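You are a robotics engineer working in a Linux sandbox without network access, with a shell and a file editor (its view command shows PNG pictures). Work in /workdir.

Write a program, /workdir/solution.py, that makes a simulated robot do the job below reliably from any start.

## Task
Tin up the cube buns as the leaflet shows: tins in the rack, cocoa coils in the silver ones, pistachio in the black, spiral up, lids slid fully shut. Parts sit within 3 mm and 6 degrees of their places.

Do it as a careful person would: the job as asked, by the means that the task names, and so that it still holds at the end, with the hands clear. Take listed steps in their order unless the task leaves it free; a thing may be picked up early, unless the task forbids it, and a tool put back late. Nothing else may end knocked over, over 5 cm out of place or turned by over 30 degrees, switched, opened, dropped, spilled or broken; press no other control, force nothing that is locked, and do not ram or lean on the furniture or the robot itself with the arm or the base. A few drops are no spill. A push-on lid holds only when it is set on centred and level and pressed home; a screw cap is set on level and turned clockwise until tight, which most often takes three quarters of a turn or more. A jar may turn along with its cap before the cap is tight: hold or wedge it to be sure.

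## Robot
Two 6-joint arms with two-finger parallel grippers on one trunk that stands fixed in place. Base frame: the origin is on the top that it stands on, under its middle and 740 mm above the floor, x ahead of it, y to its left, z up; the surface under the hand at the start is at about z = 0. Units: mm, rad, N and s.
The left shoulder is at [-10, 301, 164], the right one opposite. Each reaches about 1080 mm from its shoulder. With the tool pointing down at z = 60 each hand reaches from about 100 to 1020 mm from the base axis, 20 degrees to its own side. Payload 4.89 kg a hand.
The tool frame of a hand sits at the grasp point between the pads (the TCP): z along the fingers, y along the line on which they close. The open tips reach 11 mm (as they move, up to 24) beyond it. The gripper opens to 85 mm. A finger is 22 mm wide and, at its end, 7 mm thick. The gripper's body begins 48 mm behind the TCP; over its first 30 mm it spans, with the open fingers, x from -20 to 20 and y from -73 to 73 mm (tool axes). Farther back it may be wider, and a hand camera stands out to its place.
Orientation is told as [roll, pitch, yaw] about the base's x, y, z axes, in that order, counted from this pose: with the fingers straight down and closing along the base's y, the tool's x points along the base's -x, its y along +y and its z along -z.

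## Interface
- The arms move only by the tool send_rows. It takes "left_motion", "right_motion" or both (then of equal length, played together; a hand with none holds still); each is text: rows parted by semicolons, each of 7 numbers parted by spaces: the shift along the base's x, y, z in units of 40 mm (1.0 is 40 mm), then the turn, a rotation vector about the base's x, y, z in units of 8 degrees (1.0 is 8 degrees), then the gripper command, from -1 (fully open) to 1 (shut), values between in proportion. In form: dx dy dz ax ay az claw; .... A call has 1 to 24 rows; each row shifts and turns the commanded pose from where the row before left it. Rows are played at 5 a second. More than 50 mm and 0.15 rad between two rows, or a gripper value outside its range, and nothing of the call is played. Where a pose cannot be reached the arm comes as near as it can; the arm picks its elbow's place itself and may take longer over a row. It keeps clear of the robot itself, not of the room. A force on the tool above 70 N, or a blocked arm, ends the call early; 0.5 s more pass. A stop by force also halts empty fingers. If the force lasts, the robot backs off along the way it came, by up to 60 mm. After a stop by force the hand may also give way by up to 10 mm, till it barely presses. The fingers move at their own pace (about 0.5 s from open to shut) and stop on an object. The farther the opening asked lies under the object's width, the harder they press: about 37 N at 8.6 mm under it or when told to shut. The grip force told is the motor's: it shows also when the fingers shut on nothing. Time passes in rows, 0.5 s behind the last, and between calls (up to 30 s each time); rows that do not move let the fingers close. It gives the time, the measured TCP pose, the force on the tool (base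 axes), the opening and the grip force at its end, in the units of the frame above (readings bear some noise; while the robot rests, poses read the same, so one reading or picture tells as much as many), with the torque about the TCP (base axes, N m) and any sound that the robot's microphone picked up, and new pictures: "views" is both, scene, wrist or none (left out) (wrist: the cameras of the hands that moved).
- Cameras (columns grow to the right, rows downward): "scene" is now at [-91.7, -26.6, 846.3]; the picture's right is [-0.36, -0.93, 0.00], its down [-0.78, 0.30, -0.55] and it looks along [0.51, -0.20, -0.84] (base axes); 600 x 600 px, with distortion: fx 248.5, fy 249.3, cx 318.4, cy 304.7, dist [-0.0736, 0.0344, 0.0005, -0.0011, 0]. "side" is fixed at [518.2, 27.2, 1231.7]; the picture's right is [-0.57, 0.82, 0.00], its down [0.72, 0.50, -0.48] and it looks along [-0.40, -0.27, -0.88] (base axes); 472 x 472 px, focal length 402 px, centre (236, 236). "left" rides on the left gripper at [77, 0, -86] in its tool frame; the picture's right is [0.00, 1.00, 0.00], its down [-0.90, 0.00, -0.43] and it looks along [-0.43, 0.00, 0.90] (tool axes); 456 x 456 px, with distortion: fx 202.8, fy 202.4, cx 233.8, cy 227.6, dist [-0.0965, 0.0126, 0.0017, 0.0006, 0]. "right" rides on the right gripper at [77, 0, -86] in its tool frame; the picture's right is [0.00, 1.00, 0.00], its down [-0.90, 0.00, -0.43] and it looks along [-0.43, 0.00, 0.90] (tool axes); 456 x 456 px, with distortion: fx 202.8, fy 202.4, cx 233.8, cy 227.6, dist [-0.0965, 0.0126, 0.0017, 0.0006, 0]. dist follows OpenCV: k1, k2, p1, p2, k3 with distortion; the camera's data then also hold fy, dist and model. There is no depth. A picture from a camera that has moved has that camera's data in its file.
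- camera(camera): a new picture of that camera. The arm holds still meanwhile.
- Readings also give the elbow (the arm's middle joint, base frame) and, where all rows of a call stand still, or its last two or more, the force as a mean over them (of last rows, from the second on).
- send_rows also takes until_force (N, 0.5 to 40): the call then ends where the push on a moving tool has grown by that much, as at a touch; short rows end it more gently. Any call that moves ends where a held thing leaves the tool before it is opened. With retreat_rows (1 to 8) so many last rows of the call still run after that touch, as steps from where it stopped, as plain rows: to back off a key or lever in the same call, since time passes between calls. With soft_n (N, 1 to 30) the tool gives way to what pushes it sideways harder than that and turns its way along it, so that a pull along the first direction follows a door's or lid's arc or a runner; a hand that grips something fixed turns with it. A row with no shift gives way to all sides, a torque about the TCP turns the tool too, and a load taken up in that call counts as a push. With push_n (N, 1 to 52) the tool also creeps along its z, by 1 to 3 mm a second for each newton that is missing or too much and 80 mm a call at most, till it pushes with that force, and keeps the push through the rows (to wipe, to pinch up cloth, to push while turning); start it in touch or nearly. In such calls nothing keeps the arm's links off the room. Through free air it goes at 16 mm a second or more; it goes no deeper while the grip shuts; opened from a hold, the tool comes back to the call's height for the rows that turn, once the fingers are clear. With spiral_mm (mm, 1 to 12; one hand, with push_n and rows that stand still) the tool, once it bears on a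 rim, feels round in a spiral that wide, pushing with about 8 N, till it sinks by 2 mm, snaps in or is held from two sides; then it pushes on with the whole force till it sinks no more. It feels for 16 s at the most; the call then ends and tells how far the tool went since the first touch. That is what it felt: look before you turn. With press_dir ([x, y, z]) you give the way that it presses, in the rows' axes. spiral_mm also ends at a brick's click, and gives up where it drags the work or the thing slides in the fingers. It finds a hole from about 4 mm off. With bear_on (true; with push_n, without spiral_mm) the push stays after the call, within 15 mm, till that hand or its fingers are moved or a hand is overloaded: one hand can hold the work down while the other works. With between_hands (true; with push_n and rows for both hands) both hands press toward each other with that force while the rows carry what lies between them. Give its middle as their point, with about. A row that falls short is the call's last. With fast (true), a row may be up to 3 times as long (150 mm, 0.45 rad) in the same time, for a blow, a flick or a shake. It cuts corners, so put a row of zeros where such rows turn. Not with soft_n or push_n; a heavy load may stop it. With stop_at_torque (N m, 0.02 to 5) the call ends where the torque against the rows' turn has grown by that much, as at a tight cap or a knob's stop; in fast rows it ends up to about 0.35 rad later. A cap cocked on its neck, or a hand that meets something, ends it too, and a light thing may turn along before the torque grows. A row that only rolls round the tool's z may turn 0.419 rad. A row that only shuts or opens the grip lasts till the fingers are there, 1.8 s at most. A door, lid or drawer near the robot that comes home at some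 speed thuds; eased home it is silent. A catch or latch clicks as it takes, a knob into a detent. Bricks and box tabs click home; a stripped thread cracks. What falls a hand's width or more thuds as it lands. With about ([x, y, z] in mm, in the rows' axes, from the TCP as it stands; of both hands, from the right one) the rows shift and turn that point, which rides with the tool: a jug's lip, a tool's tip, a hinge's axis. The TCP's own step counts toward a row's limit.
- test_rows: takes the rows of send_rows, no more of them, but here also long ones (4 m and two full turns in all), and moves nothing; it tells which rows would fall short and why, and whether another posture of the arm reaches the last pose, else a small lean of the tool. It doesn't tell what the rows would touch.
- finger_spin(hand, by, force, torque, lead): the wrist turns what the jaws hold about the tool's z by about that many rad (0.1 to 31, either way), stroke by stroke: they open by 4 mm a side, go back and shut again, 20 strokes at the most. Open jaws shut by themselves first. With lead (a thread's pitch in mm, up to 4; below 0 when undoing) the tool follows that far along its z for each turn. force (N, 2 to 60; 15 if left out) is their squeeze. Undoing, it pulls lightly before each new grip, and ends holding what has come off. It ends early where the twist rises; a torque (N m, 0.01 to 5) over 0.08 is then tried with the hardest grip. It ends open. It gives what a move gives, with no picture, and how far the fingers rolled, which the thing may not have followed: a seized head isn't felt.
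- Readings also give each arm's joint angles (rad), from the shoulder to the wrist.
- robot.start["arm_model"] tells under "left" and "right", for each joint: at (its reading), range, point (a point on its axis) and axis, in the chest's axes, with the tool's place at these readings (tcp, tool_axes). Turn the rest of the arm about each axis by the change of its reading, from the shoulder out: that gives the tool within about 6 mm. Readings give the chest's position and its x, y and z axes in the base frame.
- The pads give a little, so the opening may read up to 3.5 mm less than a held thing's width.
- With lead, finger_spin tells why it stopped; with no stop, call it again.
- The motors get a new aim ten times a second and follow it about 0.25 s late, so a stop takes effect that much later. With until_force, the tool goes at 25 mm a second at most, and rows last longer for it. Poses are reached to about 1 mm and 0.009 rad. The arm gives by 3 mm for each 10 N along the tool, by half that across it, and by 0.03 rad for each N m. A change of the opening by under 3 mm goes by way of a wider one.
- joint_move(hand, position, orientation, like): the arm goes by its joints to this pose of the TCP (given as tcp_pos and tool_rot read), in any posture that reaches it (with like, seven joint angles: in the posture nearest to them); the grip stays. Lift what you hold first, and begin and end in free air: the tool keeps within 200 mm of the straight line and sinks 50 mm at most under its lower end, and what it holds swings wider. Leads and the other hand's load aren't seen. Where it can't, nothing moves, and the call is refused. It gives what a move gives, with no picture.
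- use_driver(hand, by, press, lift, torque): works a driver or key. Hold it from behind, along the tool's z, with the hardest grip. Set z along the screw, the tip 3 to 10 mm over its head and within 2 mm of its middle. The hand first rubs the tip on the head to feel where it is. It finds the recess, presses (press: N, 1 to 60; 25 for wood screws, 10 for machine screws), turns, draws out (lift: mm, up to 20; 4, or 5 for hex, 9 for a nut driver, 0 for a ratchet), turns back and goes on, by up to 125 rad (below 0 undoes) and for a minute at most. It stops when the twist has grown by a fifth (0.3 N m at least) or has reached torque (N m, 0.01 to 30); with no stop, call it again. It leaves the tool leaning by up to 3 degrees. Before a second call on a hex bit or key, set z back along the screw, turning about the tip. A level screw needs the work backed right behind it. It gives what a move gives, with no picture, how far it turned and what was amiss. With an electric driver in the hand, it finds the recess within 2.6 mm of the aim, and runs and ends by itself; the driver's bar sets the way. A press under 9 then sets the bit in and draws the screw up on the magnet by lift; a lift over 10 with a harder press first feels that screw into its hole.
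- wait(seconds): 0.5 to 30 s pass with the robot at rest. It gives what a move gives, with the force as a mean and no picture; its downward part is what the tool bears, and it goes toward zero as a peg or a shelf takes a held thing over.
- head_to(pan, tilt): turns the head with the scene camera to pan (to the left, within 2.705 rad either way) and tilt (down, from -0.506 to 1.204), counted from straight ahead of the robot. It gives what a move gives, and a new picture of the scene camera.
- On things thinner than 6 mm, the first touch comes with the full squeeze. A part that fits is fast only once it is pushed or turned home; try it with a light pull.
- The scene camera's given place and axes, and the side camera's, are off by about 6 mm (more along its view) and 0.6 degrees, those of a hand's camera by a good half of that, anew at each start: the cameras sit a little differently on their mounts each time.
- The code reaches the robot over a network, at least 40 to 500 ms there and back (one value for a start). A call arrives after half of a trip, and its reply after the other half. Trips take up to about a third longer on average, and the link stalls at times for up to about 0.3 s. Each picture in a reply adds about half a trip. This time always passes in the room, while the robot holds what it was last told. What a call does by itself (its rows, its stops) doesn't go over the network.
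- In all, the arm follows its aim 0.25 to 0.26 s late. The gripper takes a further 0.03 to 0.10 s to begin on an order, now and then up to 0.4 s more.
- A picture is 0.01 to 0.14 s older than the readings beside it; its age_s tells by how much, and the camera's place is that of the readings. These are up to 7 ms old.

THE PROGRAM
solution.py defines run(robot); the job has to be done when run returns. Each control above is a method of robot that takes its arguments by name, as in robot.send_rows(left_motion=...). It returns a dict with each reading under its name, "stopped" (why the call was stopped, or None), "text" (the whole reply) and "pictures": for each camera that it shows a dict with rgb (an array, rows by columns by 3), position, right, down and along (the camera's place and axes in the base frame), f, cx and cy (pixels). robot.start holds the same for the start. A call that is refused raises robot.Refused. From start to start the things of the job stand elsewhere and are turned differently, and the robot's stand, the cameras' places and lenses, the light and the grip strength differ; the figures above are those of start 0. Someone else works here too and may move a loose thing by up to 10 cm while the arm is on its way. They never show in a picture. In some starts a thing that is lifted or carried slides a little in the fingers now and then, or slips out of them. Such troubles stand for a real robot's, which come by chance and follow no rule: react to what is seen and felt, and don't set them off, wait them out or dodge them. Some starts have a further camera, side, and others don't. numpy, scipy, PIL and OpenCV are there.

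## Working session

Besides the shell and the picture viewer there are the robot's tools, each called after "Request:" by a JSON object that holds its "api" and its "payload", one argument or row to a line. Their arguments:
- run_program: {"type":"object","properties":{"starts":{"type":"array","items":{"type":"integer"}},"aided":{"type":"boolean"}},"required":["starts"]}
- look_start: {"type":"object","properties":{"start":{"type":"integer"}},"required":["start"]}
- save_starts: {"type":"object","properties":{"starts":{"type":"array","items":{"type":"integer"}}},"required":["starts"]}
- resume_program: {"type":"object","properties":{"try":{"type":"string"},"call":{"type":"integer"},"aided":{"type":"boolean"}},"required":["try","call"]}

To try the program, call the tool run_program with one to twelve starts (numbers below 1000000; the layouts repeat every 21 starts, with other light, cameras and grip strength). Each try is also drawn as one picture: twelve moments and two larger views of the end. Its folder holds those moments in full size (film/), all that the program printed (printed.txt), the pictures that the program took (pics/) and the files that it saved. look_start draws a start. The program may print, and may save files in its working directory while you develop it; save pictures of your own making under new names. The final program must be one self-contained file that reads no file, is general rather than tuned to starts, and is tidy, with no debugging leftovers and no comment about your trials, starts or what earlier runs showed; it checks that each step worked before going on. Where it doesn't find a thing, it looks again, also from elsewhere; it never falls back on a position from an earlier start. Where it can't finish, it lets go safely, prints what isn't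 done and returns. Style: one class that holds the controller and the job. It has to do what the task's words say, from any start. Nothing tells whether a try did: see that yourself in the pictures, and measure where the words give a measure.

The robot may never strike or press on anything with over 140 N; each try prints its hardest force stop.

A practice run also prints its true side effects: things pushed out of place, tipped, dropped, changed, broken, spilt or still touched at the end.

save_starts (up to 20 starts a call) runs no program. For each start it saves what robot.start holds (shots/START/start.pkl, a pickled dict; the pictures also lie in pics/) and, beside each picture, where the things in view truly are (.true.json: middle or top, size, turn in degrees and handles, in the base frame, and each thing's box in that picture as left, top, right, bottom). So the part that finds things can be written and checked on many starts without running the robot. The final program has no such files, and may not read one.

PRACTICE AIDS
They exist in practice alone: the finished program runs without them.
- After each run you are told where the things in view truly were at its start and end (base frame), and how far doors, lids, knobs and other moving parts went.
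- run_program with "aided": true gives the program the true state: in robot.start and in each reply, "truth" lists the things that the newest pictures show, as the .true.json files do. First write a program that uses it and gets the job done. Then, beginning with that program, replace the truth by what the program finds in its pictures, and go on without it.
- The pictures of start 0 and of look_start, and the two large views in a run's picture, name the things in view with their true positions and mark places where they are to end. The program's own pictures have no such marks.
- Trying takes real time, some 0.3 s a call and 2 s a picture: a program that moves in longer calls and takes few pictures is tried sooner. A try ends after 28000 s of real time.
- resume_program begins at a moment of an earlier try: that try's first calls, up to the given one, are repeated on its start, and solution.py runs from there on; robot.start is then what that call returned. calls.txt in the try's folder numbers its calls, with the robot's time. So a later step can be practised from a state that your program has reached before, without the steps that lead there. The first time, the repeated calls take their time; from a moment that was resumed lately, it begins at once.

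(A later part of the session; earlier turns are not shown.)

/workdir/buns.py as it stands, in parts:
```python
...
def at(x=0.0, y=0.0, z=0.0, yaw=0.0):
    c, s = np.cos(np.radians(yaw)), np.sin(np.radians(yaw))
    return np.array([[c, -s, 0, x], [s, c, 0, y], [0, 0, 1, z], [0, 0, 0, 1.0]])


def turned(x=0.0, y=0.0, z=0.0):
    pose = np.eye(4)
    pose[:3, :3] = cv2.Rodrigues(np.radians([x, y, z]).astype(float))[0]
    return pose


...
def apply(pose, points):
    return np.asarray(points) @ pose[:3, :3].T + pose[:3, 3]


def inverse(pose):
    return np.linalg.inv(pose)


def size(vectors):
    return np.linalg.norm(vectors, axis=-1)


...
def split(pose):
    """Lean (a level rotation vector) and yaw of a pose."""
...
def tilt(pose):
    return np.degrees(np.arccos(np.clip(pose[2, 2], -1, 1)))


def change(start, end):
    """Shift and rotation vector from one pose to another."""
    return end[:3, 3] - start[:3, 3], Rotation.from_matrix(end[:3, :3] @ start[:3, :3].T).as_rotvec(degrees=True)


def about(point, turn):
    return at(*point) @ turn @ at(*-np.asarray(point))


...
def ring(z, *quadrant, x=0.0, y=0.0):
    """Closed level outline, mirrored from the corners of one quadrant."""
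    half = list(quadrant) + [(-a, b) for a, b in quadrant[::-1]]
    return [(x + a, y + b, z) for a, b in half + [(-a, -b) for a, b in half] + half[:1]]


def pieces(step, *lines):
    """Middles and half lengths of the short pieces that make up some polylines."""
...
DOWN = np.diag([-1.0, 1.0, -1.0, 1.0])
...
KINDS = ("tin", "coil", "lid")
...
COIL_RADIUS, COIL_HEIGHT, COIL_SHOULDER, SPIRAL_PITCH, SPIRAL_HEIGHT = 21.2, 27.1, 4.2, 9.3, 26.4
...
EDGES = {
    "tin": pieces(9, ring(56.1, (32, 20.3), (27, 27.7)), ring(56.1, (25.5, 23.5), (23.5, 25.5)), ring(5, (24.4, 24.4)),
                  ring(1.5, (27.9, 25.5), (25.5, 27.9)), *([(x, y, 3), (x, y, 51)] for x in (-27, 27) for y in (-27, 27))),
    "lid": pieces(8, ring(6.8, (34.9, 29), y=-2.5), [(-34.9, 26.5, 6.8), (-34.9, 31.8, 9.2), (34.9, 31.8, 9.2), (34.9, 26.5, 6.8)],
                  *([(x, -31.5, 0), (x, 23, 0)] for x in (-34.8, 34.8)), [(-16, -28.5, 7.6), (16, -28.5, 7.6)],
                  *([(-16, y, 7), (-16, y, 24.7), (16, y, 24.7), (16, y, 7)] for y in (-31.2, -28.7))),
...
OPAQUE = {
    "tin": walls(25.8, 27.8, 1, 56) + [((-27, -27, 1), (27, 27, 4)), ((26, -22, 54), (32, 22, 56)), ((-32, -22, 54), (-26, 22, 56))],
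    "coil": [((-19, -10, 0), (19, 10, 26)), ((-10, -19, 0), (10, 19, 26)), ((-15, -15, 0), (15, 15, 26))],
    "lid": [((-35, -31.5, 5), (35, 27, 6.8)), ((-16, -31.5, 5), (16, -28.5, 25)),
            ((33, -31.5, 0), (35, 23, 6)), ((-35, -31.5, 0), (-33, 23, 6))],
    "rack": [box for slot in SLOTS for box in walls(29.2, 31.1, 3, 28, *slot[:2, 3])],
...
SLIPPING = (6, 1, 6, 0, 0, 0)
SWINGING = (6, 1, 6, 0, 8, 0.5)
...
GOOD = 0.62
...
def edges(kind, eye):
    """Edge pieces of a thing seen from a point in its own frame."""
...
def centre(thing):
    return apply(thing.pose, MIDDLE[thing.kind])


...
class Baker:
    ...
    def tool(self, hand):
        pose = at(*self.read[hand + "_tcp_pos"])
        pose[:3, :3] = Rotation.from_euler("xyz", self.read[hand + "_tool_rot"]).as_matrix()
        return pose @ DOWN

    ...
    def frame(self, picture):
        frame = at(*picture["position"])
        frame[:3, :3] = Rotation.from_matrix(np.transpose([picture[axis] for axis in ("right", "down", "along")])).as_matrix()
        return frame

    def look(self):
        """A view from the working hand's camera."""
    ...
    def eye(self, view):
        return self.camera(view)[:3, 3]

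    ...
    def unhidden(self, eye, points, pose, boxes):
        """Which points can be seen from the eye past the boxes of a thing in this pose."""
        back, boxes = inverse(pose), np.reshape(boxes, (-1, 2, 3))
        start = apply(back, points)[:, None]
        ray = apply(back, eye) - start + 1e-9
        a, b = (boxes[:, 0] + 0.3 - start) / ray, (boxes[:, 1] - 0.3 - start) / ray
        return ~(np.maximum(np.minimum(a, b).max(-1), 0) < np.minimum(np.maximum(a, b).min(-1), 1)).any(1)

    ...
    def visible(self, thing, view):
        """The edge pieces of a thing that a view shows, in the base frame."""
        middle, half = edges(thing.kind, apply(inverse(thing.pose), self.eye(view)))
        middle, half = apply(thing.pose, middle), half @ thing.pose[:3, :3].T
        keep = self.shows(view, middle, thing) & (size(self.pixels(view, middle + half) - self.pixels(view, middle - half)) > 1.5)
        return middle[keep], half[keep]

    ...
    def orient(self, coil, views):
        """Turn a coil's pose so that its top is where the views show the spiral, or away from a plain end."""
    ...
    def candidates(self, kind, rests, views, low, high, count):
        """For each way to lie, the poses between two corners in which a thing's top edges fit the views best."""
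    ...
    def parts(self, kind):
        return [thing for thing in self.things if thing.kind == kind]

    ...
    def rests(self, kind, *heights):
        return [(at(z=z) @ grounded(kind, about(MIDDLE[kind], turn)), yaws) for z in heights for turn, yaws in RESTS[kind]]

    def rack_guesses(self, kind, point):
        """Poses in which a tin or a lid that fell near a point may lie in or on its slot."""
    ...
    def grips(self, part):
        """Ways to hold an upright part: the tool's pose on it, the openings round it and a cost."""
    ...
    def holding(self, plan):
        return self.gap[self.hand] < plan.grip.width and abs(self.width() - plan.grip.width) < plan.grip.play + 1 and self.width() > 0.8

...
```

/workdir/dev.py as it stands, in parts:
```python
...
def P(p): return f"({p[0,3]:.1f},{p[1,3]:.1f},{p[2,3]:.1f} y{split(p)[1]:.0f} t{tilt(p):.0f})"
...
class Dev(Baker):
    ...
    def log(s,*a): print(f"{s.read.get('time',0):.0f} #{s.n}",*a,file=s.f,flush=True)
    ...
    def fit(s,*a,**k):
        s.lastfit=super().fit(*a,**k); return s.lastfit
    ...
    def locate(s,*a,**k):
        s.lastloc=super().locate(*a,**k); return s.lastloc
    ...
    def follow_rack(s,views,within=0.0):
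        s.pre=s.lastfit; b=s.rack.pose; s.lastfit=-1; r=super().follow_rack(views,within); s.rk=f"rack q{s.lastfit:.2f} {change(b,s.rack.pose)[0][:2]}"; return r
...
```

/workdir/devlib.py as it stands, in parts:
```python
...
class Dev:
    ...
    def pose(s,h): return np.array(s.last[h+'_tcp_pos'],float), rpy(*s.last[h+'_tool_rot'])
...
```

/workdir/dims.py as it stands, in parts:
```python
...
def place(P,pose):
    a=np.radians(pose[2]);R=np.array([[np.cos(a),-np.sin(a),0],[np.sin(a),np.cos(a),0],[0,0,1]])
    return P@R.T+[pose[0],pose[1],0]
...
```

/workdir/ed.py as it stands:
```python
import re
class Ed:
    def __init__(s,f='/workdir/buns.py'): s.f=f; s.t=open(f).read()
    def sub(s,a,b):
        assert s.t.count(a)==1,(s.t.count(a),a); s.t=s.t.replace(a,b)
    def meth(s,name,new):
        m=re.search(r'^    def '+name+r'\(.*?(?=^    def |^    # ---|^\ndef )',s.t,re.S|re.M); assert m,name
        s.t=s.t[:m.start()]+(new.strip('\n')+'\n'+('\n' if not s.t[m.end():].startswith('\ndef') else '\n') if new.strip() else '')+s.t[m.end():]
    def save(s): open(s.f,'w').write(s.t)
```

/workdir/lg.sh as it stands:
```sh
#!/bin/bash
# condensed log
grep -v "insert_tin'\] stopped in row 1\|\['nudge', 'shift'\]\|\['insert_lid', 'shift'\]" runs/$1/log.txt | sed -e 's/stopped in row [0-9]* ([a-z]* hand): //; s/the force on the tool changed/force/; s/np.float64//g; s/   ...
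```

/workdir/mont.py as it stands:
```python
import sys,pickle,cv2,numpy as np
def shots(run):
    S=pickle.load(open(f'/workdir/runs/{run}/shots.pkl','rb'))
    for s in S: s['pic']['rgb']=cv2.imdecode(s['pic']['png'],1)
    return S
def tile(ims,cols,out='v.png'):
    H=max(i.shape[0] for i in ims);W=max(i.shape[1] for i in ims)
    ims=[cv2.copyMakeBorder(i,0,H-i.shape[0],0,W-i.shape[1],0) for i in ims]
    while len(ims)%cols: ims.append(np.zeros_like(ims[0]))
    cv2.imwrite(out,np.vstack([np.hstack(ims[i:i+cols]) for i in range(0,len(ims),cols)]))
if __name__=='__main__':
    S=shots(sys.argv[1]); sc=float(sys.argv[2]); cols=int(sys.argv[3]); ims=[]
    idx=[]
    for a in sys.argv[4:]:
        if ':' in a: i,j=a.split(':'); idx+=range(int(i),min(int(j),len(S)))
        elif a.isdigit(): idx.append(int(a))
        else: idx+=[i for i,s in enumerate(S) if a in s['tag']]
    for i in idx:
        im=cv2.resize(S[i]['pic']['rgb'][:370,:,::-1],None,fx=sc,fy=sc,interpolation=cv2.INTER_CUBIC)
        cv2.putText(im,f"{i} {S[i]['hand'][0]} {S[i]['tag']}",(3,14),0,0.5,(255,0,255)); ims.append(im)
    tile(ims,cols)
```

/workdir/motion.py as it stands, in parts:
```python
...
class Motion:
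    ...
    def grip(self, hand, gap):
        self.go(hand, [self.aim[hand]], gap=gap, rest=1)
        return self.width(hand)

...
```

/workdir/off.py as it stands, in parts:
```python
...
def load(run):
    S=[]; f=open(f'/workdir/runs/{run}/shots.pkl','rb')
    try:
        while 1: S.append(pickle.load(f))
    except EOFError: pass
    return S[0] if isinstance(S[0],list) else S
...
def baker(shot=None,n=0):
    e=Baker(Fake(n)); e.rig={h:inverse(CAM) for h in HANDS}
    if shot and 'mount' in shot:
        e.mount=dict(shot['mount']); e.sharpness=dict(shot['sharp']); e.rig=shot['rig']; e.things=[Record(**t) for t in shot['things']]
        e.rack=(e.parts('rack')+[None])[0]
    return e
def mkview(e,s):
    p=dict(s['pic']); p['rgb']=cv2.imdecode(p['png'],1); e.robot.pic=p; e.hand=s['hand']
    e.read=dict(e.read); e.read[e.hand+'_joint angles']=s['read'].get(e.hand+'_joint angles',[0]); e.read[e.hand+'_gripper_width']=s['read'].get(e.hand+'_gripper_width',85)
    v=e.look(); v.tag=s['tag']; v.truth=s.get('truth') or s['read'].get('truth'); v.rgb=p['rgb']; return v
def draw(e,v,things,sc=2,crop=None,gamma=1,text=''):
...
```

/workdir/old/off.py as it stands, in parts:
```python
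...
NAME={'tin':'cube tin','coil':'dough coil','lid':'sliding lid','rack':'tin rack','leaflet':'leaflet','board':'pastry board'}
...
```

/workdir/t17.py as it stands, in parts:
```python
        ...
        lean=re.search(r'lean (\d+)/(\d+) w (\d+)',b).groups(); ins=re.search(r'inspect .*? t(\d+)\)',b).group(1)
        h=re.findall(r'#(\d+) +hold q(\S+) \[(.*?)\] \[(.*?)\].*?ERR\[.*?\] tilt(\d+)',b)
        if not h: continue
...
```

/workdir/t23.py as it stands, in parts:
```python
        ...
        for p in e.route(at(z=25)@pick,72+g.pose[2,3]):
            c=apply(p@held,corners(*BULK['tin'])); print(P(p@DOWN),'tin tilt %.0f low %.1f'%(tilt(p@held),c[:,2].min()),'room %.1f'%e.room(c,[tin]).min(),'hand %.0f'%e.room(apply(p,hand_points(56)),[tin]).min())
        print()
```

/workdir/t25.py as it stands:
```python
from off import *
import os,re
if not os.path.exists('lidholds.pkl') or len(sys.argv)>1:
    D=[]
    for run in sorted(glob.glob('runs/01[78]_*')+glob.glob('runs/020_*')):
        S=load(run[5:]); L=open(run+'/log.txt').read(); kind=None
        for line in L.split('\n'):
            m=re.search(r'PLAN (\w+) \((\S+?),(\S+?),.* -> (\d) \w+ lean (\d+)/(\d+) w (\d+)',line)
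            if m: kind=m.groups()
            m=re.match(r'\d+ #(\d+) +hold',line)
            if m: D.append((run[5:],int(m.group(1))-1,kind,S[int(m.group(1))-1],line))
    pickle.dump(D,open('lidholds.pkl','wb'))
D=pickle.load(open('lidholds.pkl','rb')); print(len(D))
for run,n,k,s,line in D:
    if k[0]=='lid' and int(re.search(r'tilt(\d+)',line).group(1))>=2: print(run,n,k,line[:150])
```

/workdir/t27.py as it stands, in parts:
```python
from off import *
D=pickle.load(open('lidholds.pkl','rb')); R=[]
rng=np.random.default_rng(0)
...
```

```bash
cd /workdir; cat > t28.py <<'EOF'
from off import *
S=load('021_start6'); s=S[169]; e=baker(s); v=mkview(e,s); ims=[]
lid=min([p for p in e.parts('lid') if p.slot is None],key=lambda t:size(t.pose[:2,3]-(343,-576)))
seat=e.seat('lid',0); g=min([g for g in e.grips(lid) if g.width==3],key=lambda g:size(change(seat@g.pose,v.tool)[1])); held=inverse(g.pose)
t=min([t for t in s['truth'] if 'lid' in t['name']],key=lambda t:size(t['centre']-v.tool[:3,3])); print(t,P(v.tool@DOWN))
true=at(*t['centre'],yaw=t['yaw'])@at(z=-12.7); print(change(held,inverse(v.tool)@true))
for z in (0,5,10,15):
  for x in (-5,0,5):
    lid.pose=v.tool@at(x,0,z)@held; q=e.fit([lid],[v],SWINGING,axes=v.tool); print(x,z,'%.2f'%q,*change(held,inverse(v.tool)@lid.pose))
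lid.pose=true; ims.append(draw(e,v,[lid],2.2,crop=100)); lid.pose=v.tool@at(3.6,0,-2.9)@held; ims.append(draw(e,v,[lid],2.2,crop=100)); ims.append(draw(e,v,[],2.2)[330:770,250:690]); tile(ims,3)
D=pickle.load(open('lidholds.pkl','rb'))
import re
for k0 in KINDS:
    A=np.array([[float(a) for a in re.search(r'hold q(\S+) \[(.*?)\]',l).group(2).split()]+[float(re.search(r'hold q(\S+)',l).group(1))] for _,_,k,_,l in D if k[0]==k0]); print(k0,len(A),'big',A[size(A[:,:3])>4].tolist(),'q',np.percentile(A[:,3],[0,5,50]))
EOF
python t28.py
```

```text
{'name': 'sliding lid', 'centre': [206.0, -22.0, 73.0], 'size': [70.0, 63.0, 25.0], 'yaw': -88.0, 'tilt': 0, 'foot_top_z': [60.0, 85.0]} (176.8,-23.5,104.4 y92 t0)
(array([-0.52,  0.97, 10.69]), array([-0.32,  0.11, -0.33]))
-5 0 0.49 [-2.13  0.25 -2.71] [ 0.   -0.81 -0.02]
0 0 0.72 [ 3.38  0.2  -2.74] [ 0.  -0.3  0. ]
5 0 0.72 [ 3.46  0.21 -2.76] [ 0.   -0.11  0.02]
-5 5 0.73 [-0.83  0.39 10.01] [ 0.   -0.04  0.03]
0 5 0.72 [-0.73  0.4   9.91] [0.   0.18 0.03]
5 5 0.72 [-0.58  0.41  9.83] [0.   0.55 0.03]
-5 10 0.73 [-0.95  0.37 10.24] [ 0.   -0.21  0.06]
0 10 0.72 [-0.78  0.37 10.14] [0.   0.25 0.06]
5 10 0.53 [ 3.82  0.42 10.33] [-0.   -0.93  0.08]
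-5 15 0.73 [-1.06  0.35 10.52] [ 0.   -0.3   0.08]
0 15 0.73 [-0.93  0.37 10.35] [-0.   -0.04  0.07]
5 15 0.52 [ 8.07  0.36 10.82] [-0.   -1.53  0.1 ]
tin 92 big [[0.0, 0.1, 5.0, 0.86], [0.1, 0.9, 4.7, 0.63], [-0.7, 0.2, 5.9, 0.86], [2.5, 0.5, 5.6, 0.96], [0.0, 0.1, 6.1, 0.88]] q [0.59 0.66 0.8 ]
coil 88 big [[2.3, 0.5, -3.6, 0.68], [-0.9, 0.3, 5.6, 0.84]] q [0.67 0.69 0.81]
lid 118 big [[-0.8, 0.9, 5.0, 0.78], [-0.4, 0.5, 4.6, 0.81], [0.1, 0.1, -4.0, 0.79], [-0.4, 0.3, 6.1, 0.75], [-0.0, 0.5, 5.0, 0.71], [1.9, 0.4, -4.2, 0.83], [0.2, 0.5, 4.7, 0.69]] q [0.66 0.71 0.8 ]
```

View /workdir/v.png

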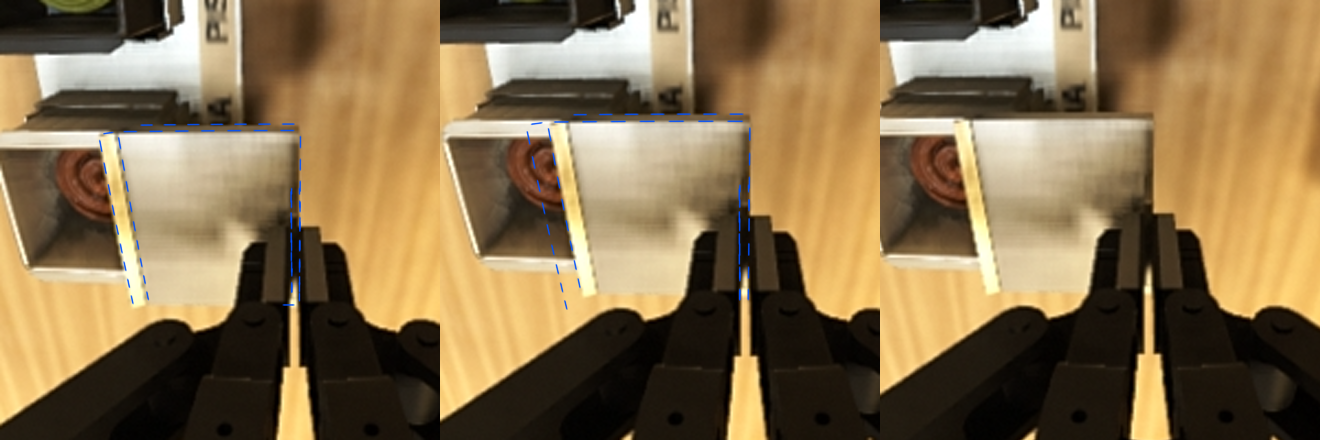

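```bash
cd /workdir; grep -h "insert_lid', 'shift'" runs/01[78]_*/log.txt runs/02[01]_*/log.txt | sed 's/.* w \([0-9.]*\).*/\1/' | sort -n | uniq -c | tr '\n' ';'; echo
cat > t29.py <<'EOF'
from off import *
S=load('021_start9'); e=baker(S[49]); V=[mkview(e,s) for s in S[46:50]]
t=[t for t in S[49]['truth']+S[48]['truth']+S[47]['truth'] if 'tin' in t['name'] and t['tilt']==86][0]; print(t)
e.things=[t for t in e.things if not(t.kind=='tin' and t.slot is None and size(t.pose[:2,3]-(357,403))<20)]
p=np.array([355.8,403.2]); t0=time.time()
C=e.candidates('tin',e.rests('tin',2),V,p-220,p+220,6); print(time.time()-t0)
for c in C:
    part=Record(kind='tin',pose=c,slot=None,sort=None)
    if size(centre(part)[:2]-t['centre'][:2])<25: q=e.locate(part,V); print(P(c),'->',P(part.pose),centre(part),'%.2f'%q)
best=[]
for yaw in range(0,360,15):
    part=Record(kind='tin',pose=at(*t['centre'],yaw=yaw)@turned(y=86)@at(z=-28),slot=None,sort=None); q=e.locate(part,V); best.append((q,part.pose))
q,part.pose=max(best,key=lambda b:b[0]); print(q,P(part.pose))
tile([draw(e,v,[part],3,crop=55) for v in V]+[draw(e,v,[Record(kind='coil',pose=at(0,0,0)@part.pose@at(z=14),slot=None)],3,crop=55) for v in V],4)
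EOF
python t29.py
```

```text
      1 2.2;      2 2.5;     16 2.6;     13 2.7;     25 2.8;     20 2.9;     20 3.0;      5 3.1;      5 3.2;      1 3.3;      2 3.4;      1 3.8;      2 69.3;      4 69.5;      6 69.6;      2 69.7;      1 69.8;      1 69.9;
{'name': 'cube tin', 'centre': [335.0, 399.0, 30.0], 'size': [64.0, 56.0, 56.0], 'yaw': 12.0, 'tilt': 86, 'foot_top_z': [-4.0, 64.0]}
1.5323371887207031
(335.8,398.2,2.0 y7 t0) -> (333.0,398.8,0.0 y11 t0) [332.99 398.77  28.  ] 0.33
(335.8,398.2,58.0 y15 t180) -> (335.9,400.3,56.7 y26 t174) [336.7  397.73  28.82] 0.68
(334.6,428.5,30.0 y7 t90) -> (332.8,428.0,26.7 y6 t88) [338.62 400.66  27.65] 0.48
(328.6,422.7,33.9 y-75 t86) -> (328.6,427.4,26.4 y-81 t90) [334.34 400.02  26.53] 0.47
0.643435445958256 (362.8,402.7,27.9 y-172 t86)
```

View /workdir/v.png

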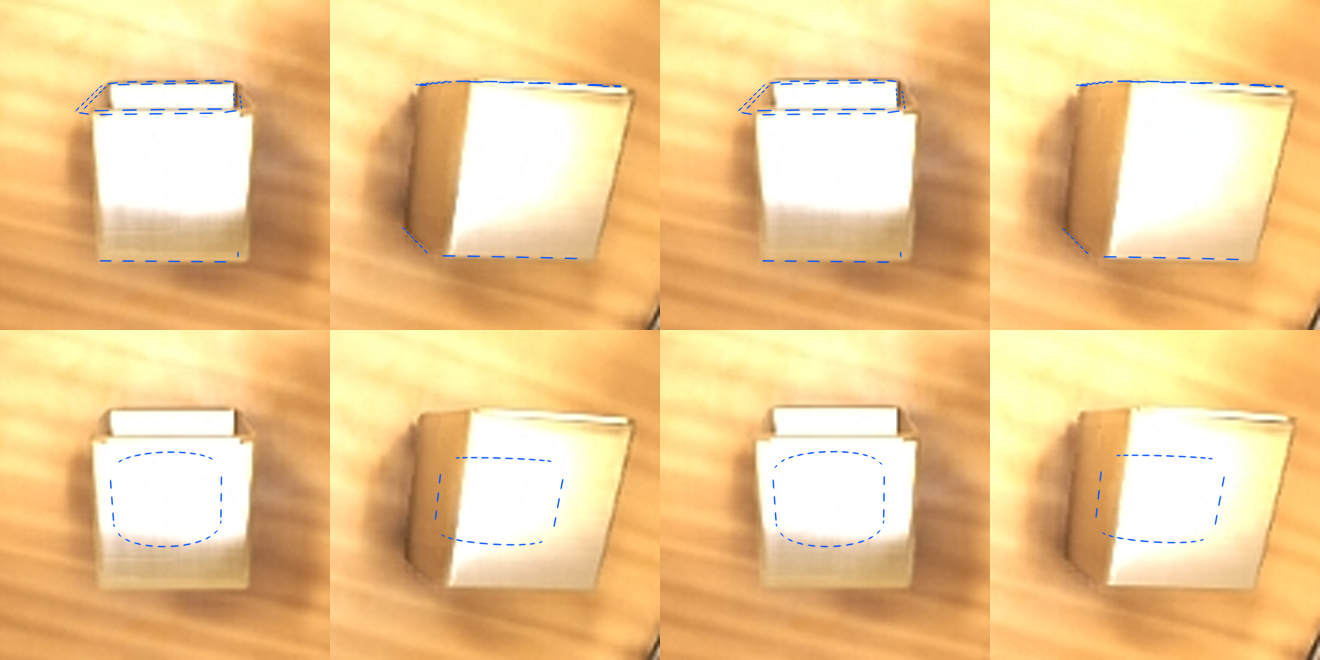

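```bash
cd /workdir; ./lg.sh 021_start9 150 | awk '$1>537' | grep -v "hold q\|BACK OUT.*left the tool\|truth\|stop \[" | head -48
```

```text
543 #105 INSPECT FAILED 0.44 0.44 (197.4,147.8,34.1 y87 t92) [-3.7 3.8 -2.5] ERR[-54.7 2. 2. ] tilt0
543 #105 SEEK tin [225.3 148. 33. ]
551 #109 discover tin ['(168.5,-82.2,29.3 y-1 t89) s0 q0.64 l0.2 ERR[-84.5 36. -1. ] tilt0'] 
551 #109 PLAN tin (168.5,-82.2,29.3 y-1 t89) -> (247.4,320.7,8.9 y60 t15) right lean 37/37 w 56 cost 25 
559 #111 INSPECT FAILED 0.24 0.24 (167.9,-81.2,31.2 y-3 t92) [-0.6 1. 1.9] ERR[-85.1 36.6 -0.6] tilt0
559 #111 SEEK tin [195.9 -81.4 30.4]
568 #115 discover tin [] 
568 #115 discover tin [] 
607 #122 discover tin ['(-73.5,451.0,35.5 y20 t90) s0 q0.91 l-0.6 ERR[-381.2 62.6 5.4] tilt86'] 
607 #122 NO PLAN tin
607 #122 SEEK tin [271. 13.8 12. ]
622 #126 discover tin ['(192.3,-34.8,32.7 y2 t89) s0 q0.63 l-0.0 ERR[-60.7 82.8 2. ] tilt0'] 
622 #126 PLAN tin (192.3,-34.8,32.7 y2 t89) -> (243.5,324.9,9.6 y30 t15) right lean 22/52 w 56 cost 61 
630 #128 INSPECT FAILED 0.39 0.39 (191.0,-41.4,36.0 y4 t90) [-1.3 -6.5 3.3] ERR[-62. 76.9 5. ] tilt0
630 #128 SEEK tin [219. -41.1 36. ]
638 #132 discover tin [] 
638 #132 discover tin ['(192.7,56.5,37.1 y1 t94) s0 q0.68 l-0.5 ERR[-58.4 -1.2 4.1] tilt0'] 
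638 #132 PLAN tin (192.7,56.5,37.1 y1 t94) -> (112.7,-159.7,8.6 y1 t15) right lean 24/55 w 56 cost 46 
660 #134 INSPECT FAILED 0.52 0.52 (192.5,51.2,39.3 y4 t96) [-0.2 -5.3 2.2] ERR[-58.7 -6.4 5.3] tilt0
660 #134 SEEK tin [220.3 51.6 36.3]
668 #138 discover tin [] 
668 #138 discover tin [] 
712 #145 discover tin ['(-73.1,451.1,36.3 y20 t90) s0 q0.89 l-0.6 ERR[-380.8 62.7 6.3] tilt86'] 
712 #145 NO PLAN tin
712 #145 SEEK tin [271. 13.8 12. ]
728 #149 discover tin [] 
728 #149 discover tin ['(363.4,-119.5,24.6 y-89 t85) s0 q0.63 l-2.0 ERR[54.5 -1.1 -4.2] tilt0'] 
728 #149 PLAN tin (363.4,-119.5,24.6 y-89 t85) -> (322.2,-266.1,8.4 y-90 t15) right lean 28/42 w 60 cost 66 
761 #151 INSPECT FAILED 0.41 0.41 (359.5,-116.8,28.3 y-90 t86) [-3.9 2.7 3.7] ERR[50.6 1.1 -0.6] tilt0
761 #151 SEEK tin [ 331.6 -116.9 30.4]
769 #155 discover tin ['(192.1,62.9,33.5 y90 t93) s0 q0.95 l-0.7 ERR[-58.9 4.8 1.2] tilt0'] 
769 #155 PLAN tin (192.1,62.9,33.5 y90 t93) -> (112.8,-160.0,7.3 y90 t15) right lean 23/54 w 60 cost 81 
780 #157 INSPECT FAILED 0.53 0.53 (193.6,61.4,41.5 y92 t94) [ 1.5 -1.5 8. ] ERR[-57.5 3.6 8.3] tilt0
780 #157 SEEK tin [221.5 61.6 39.3]
788 #161 discover tin ['(359.5,54.7,33.5 y-90 t88) s0 q0.62 l-1.9 ERR[52.5 -3. 3.4] tilt0'] 
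788 #161 PLAN tin (359.5,54.7,33.5 y-90 t88) -> (322.2,-265.2,7.4 y-91 t15) right lean 29/44 w 60 cost 91 
800 #163 inspect 0.74 0.86 (358.7,55.0,32.2 y-90 t87) [-0.8 0.3 -1.3] ERR[51.8 -1.9 2.7] tilt0
807 #163 BACK OUT holding False the fingers did not close on the part
808 #163 SEEK tin [326.2 56.3 45.8]
817 #167 discover tin ['(196.7,-118.9,32.4 y89 t90) s0 q0.74 l0.0 ERR[-56.3 -0.8 1.5] tilt0'] 
817 #167 PLAN tin (196.7,-118.9,32.4 y89 t90) -> (247.5,320.6,8.2 y150 t15) right lean 38/38 w 60 cost 58 
829 #169 inspect 0.74 0.71 (200.8,-119.3,33.8 y87 t87) [ 4.1 -0.4 1.3] ERR[-52.2 -1.4 4. ] tilt0
845 #169 SEEK tin [250.4 327.3 35.2]
854 #173 discover tin ['(278.5,351.5,0.0 y124 t0) s0 q1.04 l-1.6 ERR[-0.5 -0.5 -0. ] tilt0'] 
854 #173 PLAN tin (278.5,351.5,0.0 y124 t0) -> 2 right lean 0/0 w 56 cost 16 
864 #175 inspect 0.85 0.78 (278.2,351.8,0.0 y124 t0) [-0.4 0.4 0. ] ERR[-0.8 -0.2 -0. ] tilt0
867 #175 BACK OUT holding False force by as much as was asked; the commanded pose now lies on the row's line, as far along as the tool got
868 #175 SEEK tin [278.2 350.8 74.3]
```

```bash
cd /workdir; cat > e3.py <<'EOF'
from ed import Ed
e=Ed()
e.sub("*([(x, y, 3), (x, y, 51)] for x in (-27, 27) for y in (-27, 27))),","*([(x, y, 3), (x, y, 51)] for x in (-CORNER, CORNER) for y in (-CORNER, CORNER))),")
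e.sub("POURING = 125.0\n","POURING = 125.0\nimport os; CORNER = float(os.environ.get('CORNER', 27))\n")
e.save()
EOF
python e3.py
cat > mkseek.py <<'EOF'
from off import *
import re
D=[]
for run in sorted(sum([glob.glob(f'runs/{a}_*') for a in sys.argv[1:]],[])):
    S=load(run[5:]); L=open(run+'/log.txt').read()
    for m in re.finditer(r'#(\d+) SEEK (\w+) \[(.*?)\]',L):
        n=int(m.group(1)); g=[]
        while n<len(S) and S[n]['tag']=='seek' and len(g)<4: g.append(S[n]); n+=1
        if g: D.append((run[5:],int(m.group(1)),m.group(2),np.array(m.group(3).split(),float),g))
pickle.dump(D,open('seeks.pkl','wb')); print(len(D))
EOF
python mkseek.py 021
cat > t30.py <<'EOF'
from off import *
D=pickle.load(open('seeks.pkl','rb')); kinds=sys.argv[1].split(','); OFF={'tin':28,'coil':13.7,'lid':12.7}
for run,n,kind,pt,g in D:
    if kind not in kinds or (run=='021_start9' and n>170): continue
    e=baker(g[-1]); V=[]
    for s in g:
        v=mkview(e,s)
        if all(size(change(v.tool,o.tool)[0])>10 for o in V): V.append(v)
    T=[t for s in g for t in s['truth'] if NAME[kind] in t['name'] and all(size(centre(p)-t['centre'])>12 for p in e.parts(kind)) and (abs(t['centre'][:2]-pt[:2])<220).all()]
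    R=[]
    for pose in e.candidates(kind,e.rests(kind,2),V,pt[:2]-220,pt[:2]+220,9-len(e.parts(kind)))+e.rack_guesses(kind,pt):
        p=Record(kind=kind,pose=pose,slot=None,sort=None); q=e.locate(p,V); N=sum(len(e.visible(p,v)[0]) for v in V)
        near=[t for t in T if size(apply(p.pose,(0,0,OFF[kind]))-t['centre'])<12]
        ok=0 if not near else 2 if abs(near[0]['tilt']-tilt(p.pose))<12 else 1
        R.append((ok,q,(q-.5)*N,tilt(p.pose)))
    f=lambda k:'%.2f/%3.0f/t%-3.0f'%max([r[1:] for r in R if r[0]==k],key=lambda r:r[1]) if any(r[0]==k for r in R) else '-'.ljust(13)
    print(run[9:],n,len(V),kind,'true t',T[0]['tilt'] if T else '-','\tright',f(2),'turned',f(1),'false',f(0))
EOF
(CORNER=27 python t30.py tin > a.txt & CORNER=27.7 python t30.py tin > b.txt; wait); paste a.txt <(cut -f2 b.txt)
```

```text
88
1 40 3 tin true t - 	right -             turned -             false 0.59/  7/t88 	right -             turned -             false 0.57/  7/t89 
1 46 2 tin true t 0 	right 0.99/ 59/t0   turned 0.88/ 25/t178 false 0.63/ 14/t94 	right 0.95/ 59/t0   turned 0.78/ 23/t175 false 0.58/  8/t93 
1 52 3 tin true t 0 	right 1.04/107/t0   turned 0.69/ 20/t177 false 0.61/ 16/t90 	right 0.98/112/t0   turned 0.79/ 35/t91  false 0.46/ -5/t90 
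1 63 4 tin true t - 	right -             turned -             false 0.63/ 25/t88 	right -             turned -             false 0.52/  4/t88 
1 69 4 tin true t - 	right -             turned -             false 0.55/  7/t175	right -             turned -             false 0.46/-10/t0  
1 80 4 tin true t 90 	right 0.75/ 41/t90  turned 0.74/ 33/t179 false 0.71/ 19/t88 	right 0.80/ 66/t90  turned 0.77/ 50/t179 false 0.46/ -6/t88 
1 86 3 tin true t 180 	right 0.94/ 49/t178 turned 0.86/ 47/t91  false 0.75/ 28/t82 	right 0.91/ 59/t179 turned 0.80/ 48/t90  false 0.60/  9/t90 
1 92 3 tin true t 86 	right 1.00/ 60/t86  turned 0.81/ 35/t180 false 0.66/ 16/t85 	right 0.97/ 76/t86  turned 0.87/ 53/t176 false 0.58/ 11/t85 
1 98 4 tin true t 0 	right 0.93/113/t0   turned 0.73/ 31/t176 false 0.57/ 13/t92 	right 0.90/119/t0   turned 0.68/ 31/t176 false 0.35/-15/t89 
1 104 4 tin true t 180 	right 0.98/ 59/t180 turned 0.71/ 37/t90  false 0.61/ 16/t86 	right 0.96/ 74/t180 turned 0.77/ 60/t90  false 0.52/  5/t86 
1 110 4 tin true t 86 	right 0.89/ 56/t86  turned 0.74/ 34/t180 false 0.63/ 21/t87 	right 0.89/ 77/t86  turned 0.78/ 53/t177 false 0.61/ 26/t87 
1 116 4 tin true t 0 	right 1.01/133/t0   turned 0.72/ 29/t90  false 0.55/  9/t87 	right 0.96/137/t0   turned 0.70/ 43/t89  false 0.59/ 20/t89 
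1 122 4 tin true t 90 	right 1.06/ 54/t90  turned 0.87/ 52/t175 false 0.64/ 19/t85 	right 0.93/ 71/t90  turned 0.82/ 58/t175 false 0.48/ -3/t92 
1 128 4 tin true t 0 	right 0.98/126/t0   turned 0.79/ 43/t90  false 0.65/ 20/t91 	right 0.93/129/t0   turned 0.75/ 45/t95  false 0.59/ 18/t91 
6 30 4 tin true t 180 	right 0.78/ 37/t179 turned 0.66/ 24/t88  false 0.49/ -1/t90 	right 0.73/ 40/t179 turned 0.72/ 43/t90  false 0.61/ 22/t87 
6 36 4 tin true t 0 	right 0.90/107/t0   turned 0.71/ 31/t93  false 0.61/ 15/t90 	right 0.86/111/t0   turned 0.62/ 26/t92  false 0.46/ -8/t90 
6 42 4 tin true t 0 	right 0.92/107/t0   turned 0.68/ 26/t172 false 0.81/ 24/t84 	right 0.84/105/t0   turned 0.61/ 22/t172 false 0.78/ 52/t84 
6 63 4 tin true t 86 	right 0.69/ 27/t95  turned 0.57/ 10/t174 false 0.71/ 28/t87 	right 0.62/ 23/t95  turned 0.57/ 12/t174 false 0.62/ 23/t86 
6 71 3 tin true t 86 	right 0.76/ 39/t85  turned 0.78/ 28/t176 false 0.54/  5/t89 	right 0.72/ 43/t85  turned 0.78/ 38/t176 false 0.50/ -1/t88 
6 77 4 tin true t 180 	right 0.74/ 30/t176 turned 0.60/ 20/t89  false 0.44/ -5/t84 	right 0.62/ 22/t179 turned 0.59/ 23/t89  false 0.39/-19/t177
6 83 4 tin true t 86 	right 0.71/ 38/t86  turned 0.51/  1/t177 false 0.70/ 15/t89 	right 0.66/ 38/t86  turned 0.52/  4/t174 false 0.58/  8/t89 
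6 89 2 tin true t 0 	right 0.98/ 59/t0   turned 0.69/ 14/t88  false 0.76/ 18/t96 	right 0.94/ 60/t0   turned 0.67/ 18/t89  false 0.58/  8/t96 
9 40 4 tin true t 180 	right 0.86/ 40/t179 turned 0.82/ 55/t90  false 0.67/ 20/t82 	right 0.88/ 57/t179 turned 0.81/ 67/t90  false 0.45/ -5/t93 
9 46 2 tin true t 86 	right 0.47/ -3/t88  turned 0.64/  9/t177 false 0.71/ 23/t91 	right 0.55/  5/t88  turned 0.62/ 10/t174 false 0.58/  7/t91 
9 52 3 tin true t 86 	right 0.98/ 46/t90  turned 0.93/ 43/t178 false 0.67/ 21/t97 	right 0.98/ 65/t90  turned 0.82/ 40/t179 false 0.51/  2/t97 
9 58 4 tin true t - 	right -             turned -             false 0.60/ 16/t87 	right -             turned -             false 0.50/  0/t85 
9 64 3 tin true t 180 	right 0.93/ 44/t178 turned 0.91/ 39/t90  false 0.51/  1/t97 	right 0.89/ 52/t178 turned 0.90/ 57/t90  false 0.51/  1/t90 
9 70 3 tin true t 90 	right 1.01/ 44/t90  turned 0.80/ 30/t176 false 0.50/ -0/t97 	right 1.02/ 64/t90  turned 0.69/ 24/t176 false 0.49/ -1/t89 
9 76 2 tin true t 86 	right 0.94/ 41/t94  turned 0.89/ 29/t175 false 0.55/  4/t92 	right 0.75/ 34/t91  turned 0.93/ 42/t175 false 0.71/ 29/t95 
9 82 2 tin true t 86 	right 0.99/ 46/t85  turned 1.01/ 36/t178 false 0.66/ 17/t98 	right 0.94/ 54/t85  turned 0.96/ 46/t176 false 0.62/  7/t0  
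9 88 3 tin true t 86 	right 0.95/ 69/t87  turned 0.86/ 36/t179 false 0.75/ 21/t106	right 0.96/ 89/t87  turned 0.96/ 54/t176 false 0.65/ 24/t93 
9 94 3 tin true t 0 	right 1.01/ 97/t0   turned 0.78/ 31/t177 false 0.62/ 11/t88 	right 0.99/103/t0   turned 0.79/ 40/t177 false 0.46/ -3/t83 
9 105 4 tin true t - 	right -             turned -             false 0.64/ 20/t90 	right -             turned -             false 0.49/ -2/t89 
9 111 4 tin true t - 	right -             turned -             false 0.61/ 18/t89 	right -             turned -             false 0.44/-11/t88 
9 122 4 tin true t - 	right -             turned -             false 0.64/ 21/t89 	right -             turned -             false 0.53/  5/t89 
9 128 4 tin true t - 	right -             turned -             false 0.56/  8/t90 	right -             turned -             false 0.53/  6/t89 
9 134 4 tin true t - 	right -             turned -             false 0.58/ 13/t89 	right -             turned -             false 0.36/-19/t86 
9 145 4 tin true t - 	right -             turned -             false 0.60/ 15/t89 	right -             turned -             false 0.38/-19/t90 
9 151 4 tin true t - 	right -             turned -             false 0.95/ 34/t93 	right -             turned -             false 0.73/ 23/t93 
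9 157 4 tin true t - 	right -             turned -             false 0.63/ 19/t88 	right -             turned -             false 0.45/ -9/t88 
9 163 4 tin true t - 	right -             turned -             false 0.74/ 21/t90 	right -             turned -             false 0.44/ -8/t87 
9 169 3 tin true t 0 	right 1.05/105/t0   turned 0.97/ 45/t175 false 0.72/ 32/t82 	right 1.01/112/t0   turned 0.91/ 52/t176 false 0.74/ 40/t98 
```

```bash
cd /workdir; cat > e4.py <<'EOF'
from ed import Ed
e=Ed()
e.meth('fit_best','''
    def fit_best(self, part, guesses, views, play, doubt, **how):
        """Fit a part from each guess and keep the result that is best when the doubt about its pose is counted."""
        results = []
        for part.pose in guesses:
            results.append((self.fit([part], views, play, **how), part.pose))
        score, part.pose = max(results, key=lambda result: result[0] - doubt(result[1]))
        return score
''')
e.meth('check_hold','''
    def check_hold(self, plan):
        """See how the part sits in the fingers by now, and that the rack is still in its place."""
        part, view = plan.part, self.look()
        gripped = view.tool @ inverse(plan.grip.pose)

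        def slide(pose):
            return (pose @ plan.grip.pose - view.tool)[:3, 3]

        def doubt(pose):
            x, y, z = slide(pose)
            return 0.02 * np.hypot(np.hypot(x, y), max(0, z - 2))

        swings, play = ((0,), SLIPPING) if part.kind == "coil" else ((0, 7, -7), SWINGING)
        guesses = [at(z=-z) @ view.tool @ turned(y=swing) @ inverse(plan.grip.pose) for z, swing in product((0, 4, 8, 12), swings)]
        self.fit_best(part, guesses, [view], play, doubt, axes=view.tool)
        if part.kind == "coil":
            self.orient(part, [view])
        turn = change(part.pose, gripped)[1]
        if size(turn) < {"tin": 0, "coil": 6, "lid": 3}[part.kind]:
            part.pose = about(centre(part), turned(*turn)) @ part.pose
        score = self.fit([part], [view], SLIPPING, 2, axes=view.tool)
        if not self.holding(plan) or score < 0.75 * GOOD or size(turn) > 18 or part.kind == "lid" and slide(part.pose)[2] < -8:
            raise RuntimeError("the part has slipped")
        plan.held = inverse(view.tool) @ part.pose
        if not self.follow_rack([view], 1.5):
            raise RuntimeError("the rack has moved")
''')
e.sub("score = self.fit_best(part, guesses, views, (4, 4, 3, 3, 3, 3))","score = self.fit_best(part, guesses, views, (4, 4, 3, 3, 3, 3), lambda pose: 0.006 * size(change(seat, pose)[0]))")
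e.save()
EOF
python e4.py; sed -i "s/glob.glob('runs\/020_\*')/glob.glob('runs\/02[01]_*')/" t25.py; python t25.py x | head -1
cat > t31.py <<'EOF'
from off import *
D=pickle.load(open('lidholds.pkl','rb')); OFF={'tin':28,'coil':13.7,'lid':12.7}; E={k:[] for k in KINDS}
for run,n,k,s,line in D:
    if k[0] not in sys.argv[1] or (run=='021_start9' and n>170): continue
    e=baker(s); v=mkview(e,s); e.rack=e.parts('rack')[0]; e.holding=lambda p:True; e.follow_rack=lambda *a:True
    p=min([p for p in e.parts(k[0]) if p.slot is None],key=lambda t:min(size(centre(t)[:2]-(float(k[1]),float(k[2]))),size(t.pose[:2,3]-v.tool[:2,3])))
    seat=e.seat(k[0],int(k[3])); spins={'tin':(0,180),'coil':(0,),'lid':(0,)}[k[0]]
    G=[(g,sp) for g in e.grips(p) for sp in spins if g.width==int(k[6]) and abs(tilt(g.pose@DOWN)-int(k[5]))<1]
    g,sp=min(G,key=lambda a:size(change(seat@at(yaw=a[1])@a[0].pose,v.tool)[1])+(k[0]=='tin')*size(change(seat@at(yaw=a[1])@a[0].pose,v.tool)[0][:2]))
    plan=Record(part=p,grip=g,held=inverse(g.pose)); q=[0]; f=e.fit
    def fit(*a,**kw): q[0]=f(*a,**kw); return q[0]
    e.fit=fit
    try: e.check_hold(plan); ok=''
    except RuntimeError as x: ok=x
    t=min([t for t in s['truth'] if NAME[k[0]] in t['name']],key=lambda t:size(t['centre']-centre(p)))
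    err=apply(p.pose,(0,0,OFF[k[0]]))-t['centre']; E[k[0]].append([*abs(err[:2]),err[2],q[0],abs(tilt(p.pose)-t['tilt'])])
    if ok or size(err[:2])>2.2 or abs(err[2])>3: print(run,n,k[0],k[4:],err,'q%.2f'%q[0],ok,'tilt %.0f'%tilt(p.pose),t['tilt'])
for k in KINDS:
    if E[k]: print(k,len(E[k]),'mean',np.mean(E[k],0),'5%',np.percentile(E[k],5,axis=0),'95%',np.percentile(E[k],95,axis=0),'minq %.2f'%np.min(E[k],0)[3])
EOF
(CORNER=27 python t31.py tin > a.txt; CORNER=27.7 python t31.py tin >> a.txt) & (python t31.py coil,lid > b.txt;  CORNER=27.7 python t30.py lid,coil >> b.txt); wait; cat a.txt b.txt
```

```text
374
018_start35 47 tin ('30', '30', '56') [ 0.3   0.93 -5.  ] q0.79  tilt 1 0
020_start8 63 tin ('15', '15', '2') [-0.58  2.3   1.89] q0.81  tilt 1 0
tin 103 mean [0.41 0.42 0.85 0.77 0.34] 5% [0.04 0.06 0.28 0.65 0.06] 95% [0.94 1.05 1.59 0.91 0.79] minq 0.59
018_start35 47 tin ('30', '30', '56') [ 0.3   0.93 -5.  ] q0.79  tilt 1 0
021_start6 95 tin ('15', '15', '56') [ 0.11  3.53 -1.69] q0.68  tilt 5 0
tin 103 mean [0.4  0.52 0.4  0.71 0.41] 5% [ 0.03  0.03 -0.33  0.61  0.08] 95% [0.99 1.14 1.28 0.8  0.87] minq 0.58
020_start11 55 coil ('0', '0', '42') [ 1.52  2.35 -3.15] q0.64  tilt 11 0
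020_start19 50 coil ('12', '0', '42') [-0.99 -0.03  3.06] q0.73  tilt 0 4
021_start6 132 coil ('30', '30', '42') [ 2.08 -2.2  -3.39] q0.44 the part has slipped tilt 0 9
021_start6 169 lid ('0', '0', '3') [0.46 0.28 0.65] q0.74 the part has slipped tilt 0 0
coil 96 mean [0.43 0.72 0.33 0.82 0.81] 5% [ 0.06  0.03 -1.17  0.72  0.08] 95% [1.02 1.49 1.9  0.95 3.12] minq 0.44
lid 125 mean [0.42 0.48 0.93 0.78 0.48] 5% [ 0.02  0.06 -0.44  0.67  0.07] 95% [0.98 1.19 2.11 0.95 1.94] minq 0.61
1 139 3 coil true t 0 	right 0.73/ 20/t0   turned 0.49/ -1/t90  false 0.60/  5/t81 
1 172 3 lid true t 0 	right 0.89/ 61/t0   turned -             false 0.87/ 31/t176
6 100 3 coil true t 180 	right 0.74/ 17/t179 turned 0.48/ -2/t104 false 0.36/-11/t87 
6 106 4 coil true t 0 	right 0.93/ 48/t0   turned 0.49/ -1/t93  false 0.07/ -5/t90 
6 112 4 coil true t 0 	right 0.93/ 48/t0   turned 0.56/  6/t103 false 0.24/-17/t167
6 139 4 coil true t 90 	right 0.73/ 24/t89  turned 0.28/-25/t174 false 0.39/-11/t99 
6 145 4 coil true t 0 	right 0.70/ 22/t0   turned 0.49/ -1/t86  false 0.15/-11/t176
6 158 1 lid true t 172 	right 0.71/ 10/t168 turned 0.60/  6/t0   false 0.57/  3/t176
6 183 4 lid true t 43 	right -             turned -             false 0.65/ 17/t171
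6 194 4 lid true t 90 	right 0.77/ 57/t90  turned -             false 0.57/ 13/t171
6 200 4 lid true t 41 	right -             turned -             false 0.53/  5/t173
6 220 2 lid true t - 	right -             turned -             false 0.60/  9/t159
6 226 3 lid true t - 	right -             turned -             false 0.64/ 18/t164
6 232 4 lid true t - 	right -             turned -             false 0.46/ -8/t160
6 250 4 lid true t 41 	right -             turned -             false 0.54/  9/t12 
6 268 4 lid true t 41 	right -             turned -             false 0.55/  7/t170
6 286 4 lid true t 41 	right -             turned -             false 0.58/ 11/t171
```

```bash
cd /workdir; grep -h " #48   hold" runs/018_start35/log.txt; grep -h " #56   hold" runs/020_start11/log.txt;  grep -h -A3 " #133   hold" runs/021_start6/log.txt
cat > e5.py <<'EOF'
from ed import Ed
e=Ed()
e.sub("import os; CORNER = float(os.environ.get('CORNER', 27))\n","")
e.sub("ring(1.5, (27.9, 25.5), (25.5, 27.9)), *([(x, y, 3), (x, y, 51)] for x in (-CORNER, CORNER) for y in (-CORNER, CORNER))),",
'''ring(1.5, (27.9, 25.5), (25.5, 27.9))),
    "tin's corners": pieces(9, *([(x, y, 3), (x, y, 51)] for x, y in product((-27.7, 27.7), repeat=2))),''')
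e.sub('''def edges(kind, eye):
    """Edge pieces of a thing seen from a point in its own frame."""
''','''def edges(kind, pose, eye):
    """Edge pieces, in its own frame, of a thing seen from a point."""
    if kind == "tin" and tilt(pose) > 30:
        return np.concatenate([EDGES["tin"], EDGES["tin's corners"]], axis=1)
''')
e.sub("    spread = np.arccos(min(1, COIL_RADIUS","    eye = apply(inverse(pose), eye)\n    spread = np.arccos(min(1, COIL_RADIUS")
e.sub("edges(thing.kind, apply(inverse(thing.pose), self.eye(view)))","edges(thing.kind, thing.pose, self.eye(view))")
e.sub('''            eye = apply(inverse(rest), (0.1, 0.1, 900))
            middle, half = edges(kind, eye)
            keep = self.unhidden(eye, middle, at(), OPAQUE.get(kind, []) * (kind != "coil"))
            middle, half = apply(rest, middle), half @ rest[:3, :3].T
''','''            eye = (0.1, 0.1, 900)
            middle, half = edges(kind, rest, eye)
            middle, half = apply(rest, middle), half @ rest[:3, :3].T
            keep = self.unhidden(eye, middle, rest, OPAQUE.get(kind, []) * (kind != "coil"))
''')
e.save()
EOF
python e5.py
cat > t32.py <<'EOF'
from off import *
D=pickle.load(open('lidholds.pkl','rb')); OFF={'tin':28,'coil':13.7,'lid':12.7}; ims=[]
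for run,n,k,s,line in D:
    if (run,n) not in [('018_start35',47),('020_start11',55),('021_start6',132)]: continue
    e=baker(s); v=mkview(e,s); e.rack=e.parts('rack')[0]
    p=min([p for p in e.parts(k[0]) if p.slot is None],key=lambda t:min(size(centre(t)[:2]-(float(k[1]),float(k[2]))),size(t.pose[:2,3]-v.tool[:2,3])))
    seat=e.seat(k[0],int(k[3])); spins={'tin':(0,180),'coil':(0,),'lid':(0,)}[k[0]]
    G=[(g,sp) for g in e.grips(p) for sp in spins if g.width==int(k[6]) and abs(tilt(g.pose@DOWN)-int(k[5]))<1]
    g,sp=min(G,key=lambda a:size(change(seat@at(yaw=a[1])@a[0].pose,v.tool)[1])+(k[0]=='tin')*size(change(seat@at(yaw=a[1])@a[0].pose,v.tool)[0][:2]))
    t=min([t for t in s['truth'] if NAME[k[0]] in t['name']],key=lambda t:size(t['centre']-v.tool[:3,3])); nom=v.tool@inverse(g.pose)
    print(run,n,'true slide',t['centre']-apply(nom,(0,0,OFF[k[0]])),t['tilt'])
    for z in (-4,0,4,8,12):
        p.pose=at(z=-z)@nom; q=e.fit([p],[v],SLIPPING if k[0]=='coil' else SWINGING,axes=v.tool); print('  ',z,'%.2f'%q,*change(nom,p.pose))
    p.pose=at(*t['centre']-apply(nom,(0,0,OFF[k[0]])))@nom; ims.append(draw(e,v,[p],3,crop=70))
tile(ims,3)
EOF
python t32.py
```

```text
221 #48   hold q0.76 [1.5 0.1 0. ] [0.2 1.3 0.1] w 55.9 rack q0.88 [0. 0.] ERR[-0.5  0.5  1.3] tilt0 
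365 #56   hold q0.76 [-0.2 -0.6 -0.6] [0.  0.  0.1] w 42.1 rack q0.67 [0. 0.] ERR[0.5 0.8 1.1] tilt0 
724 #133   hold q0.58 [-1.8  0.5 -4.3] [-0.1 -0.   0.1] w 42.2 rack q0.73 [0. 0.] ERR[ 1.  -0.6  1.6] tilt9 
735 #135   content 0 q0.71 [ 0.2 -2.3] ERR[-0.2  0.2 -0.3] tilt0 tin ERR[0.1 0.4 0. ] tilt0
735 #135   nudge
742 #135     stop ['nudge', 'shift'] stopped in row 2 (left hand): the force on the tool changed  [ 257.7 -197.6   58.5] F [ 0.  -0.3  1.4] w 0.0 []
018_start35 47 true slide [ 0.19 -2.06 -0.62] 0
   -4 0.73 [-0.25 -2.17  0.66] [-1.2  -0.06 -0.11]
   0 0.73 [-0.26 -2.18  0.64] [-1.22 -0.06 -0.12]
   4 0.73 [-0.19  0.05 -0.09] [ 1.2  -0.07 -0.1 ]
   8 0.76 [ 0.46 -0.53 -4.8 ] [-3.33  0.12  0.17]
   12 0.79 [ 0.38 -0.39 -5.86] [1.44 0.1  0.2 ]
020_start11 55 true slide [-0.4  -0.92 -0.67] 0
   -4 0.76 [ 0.05 -0.18  0.53] [0. 0. 0.]
   0 0.67 [ 0.93  1.65 -5.11] [0. 0. 0.]
   4 0.70 [ 0.96  1.7  -5.18] [0. 0. 0.]
   8 0.69 [ 1.06  1.82 -5.54] [0. 0. 0.]
   12 0.69 [ 1.09  1.89 -5.6 ] [0. 0. 0.]
021_start6 132 true slide [-0.4   0.93  2.57] 9
   -4 0.52 [-3.51  5.01  5.99] [ 0.  0. -0.]
   0 0.47 [ 1.25 -0.7  -0.31] [ 0.  0. -0.]
   4 0.48 [ 1.46 -1.14 -0.72] [ 0.  0. -0.]
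   8 0.26 [  0.38  -0.23 -10.54] [ 0.  0. -0.]
   12 0.24 [  0.66  -0.6  -10.92] [ 0.  0. -0.]
```

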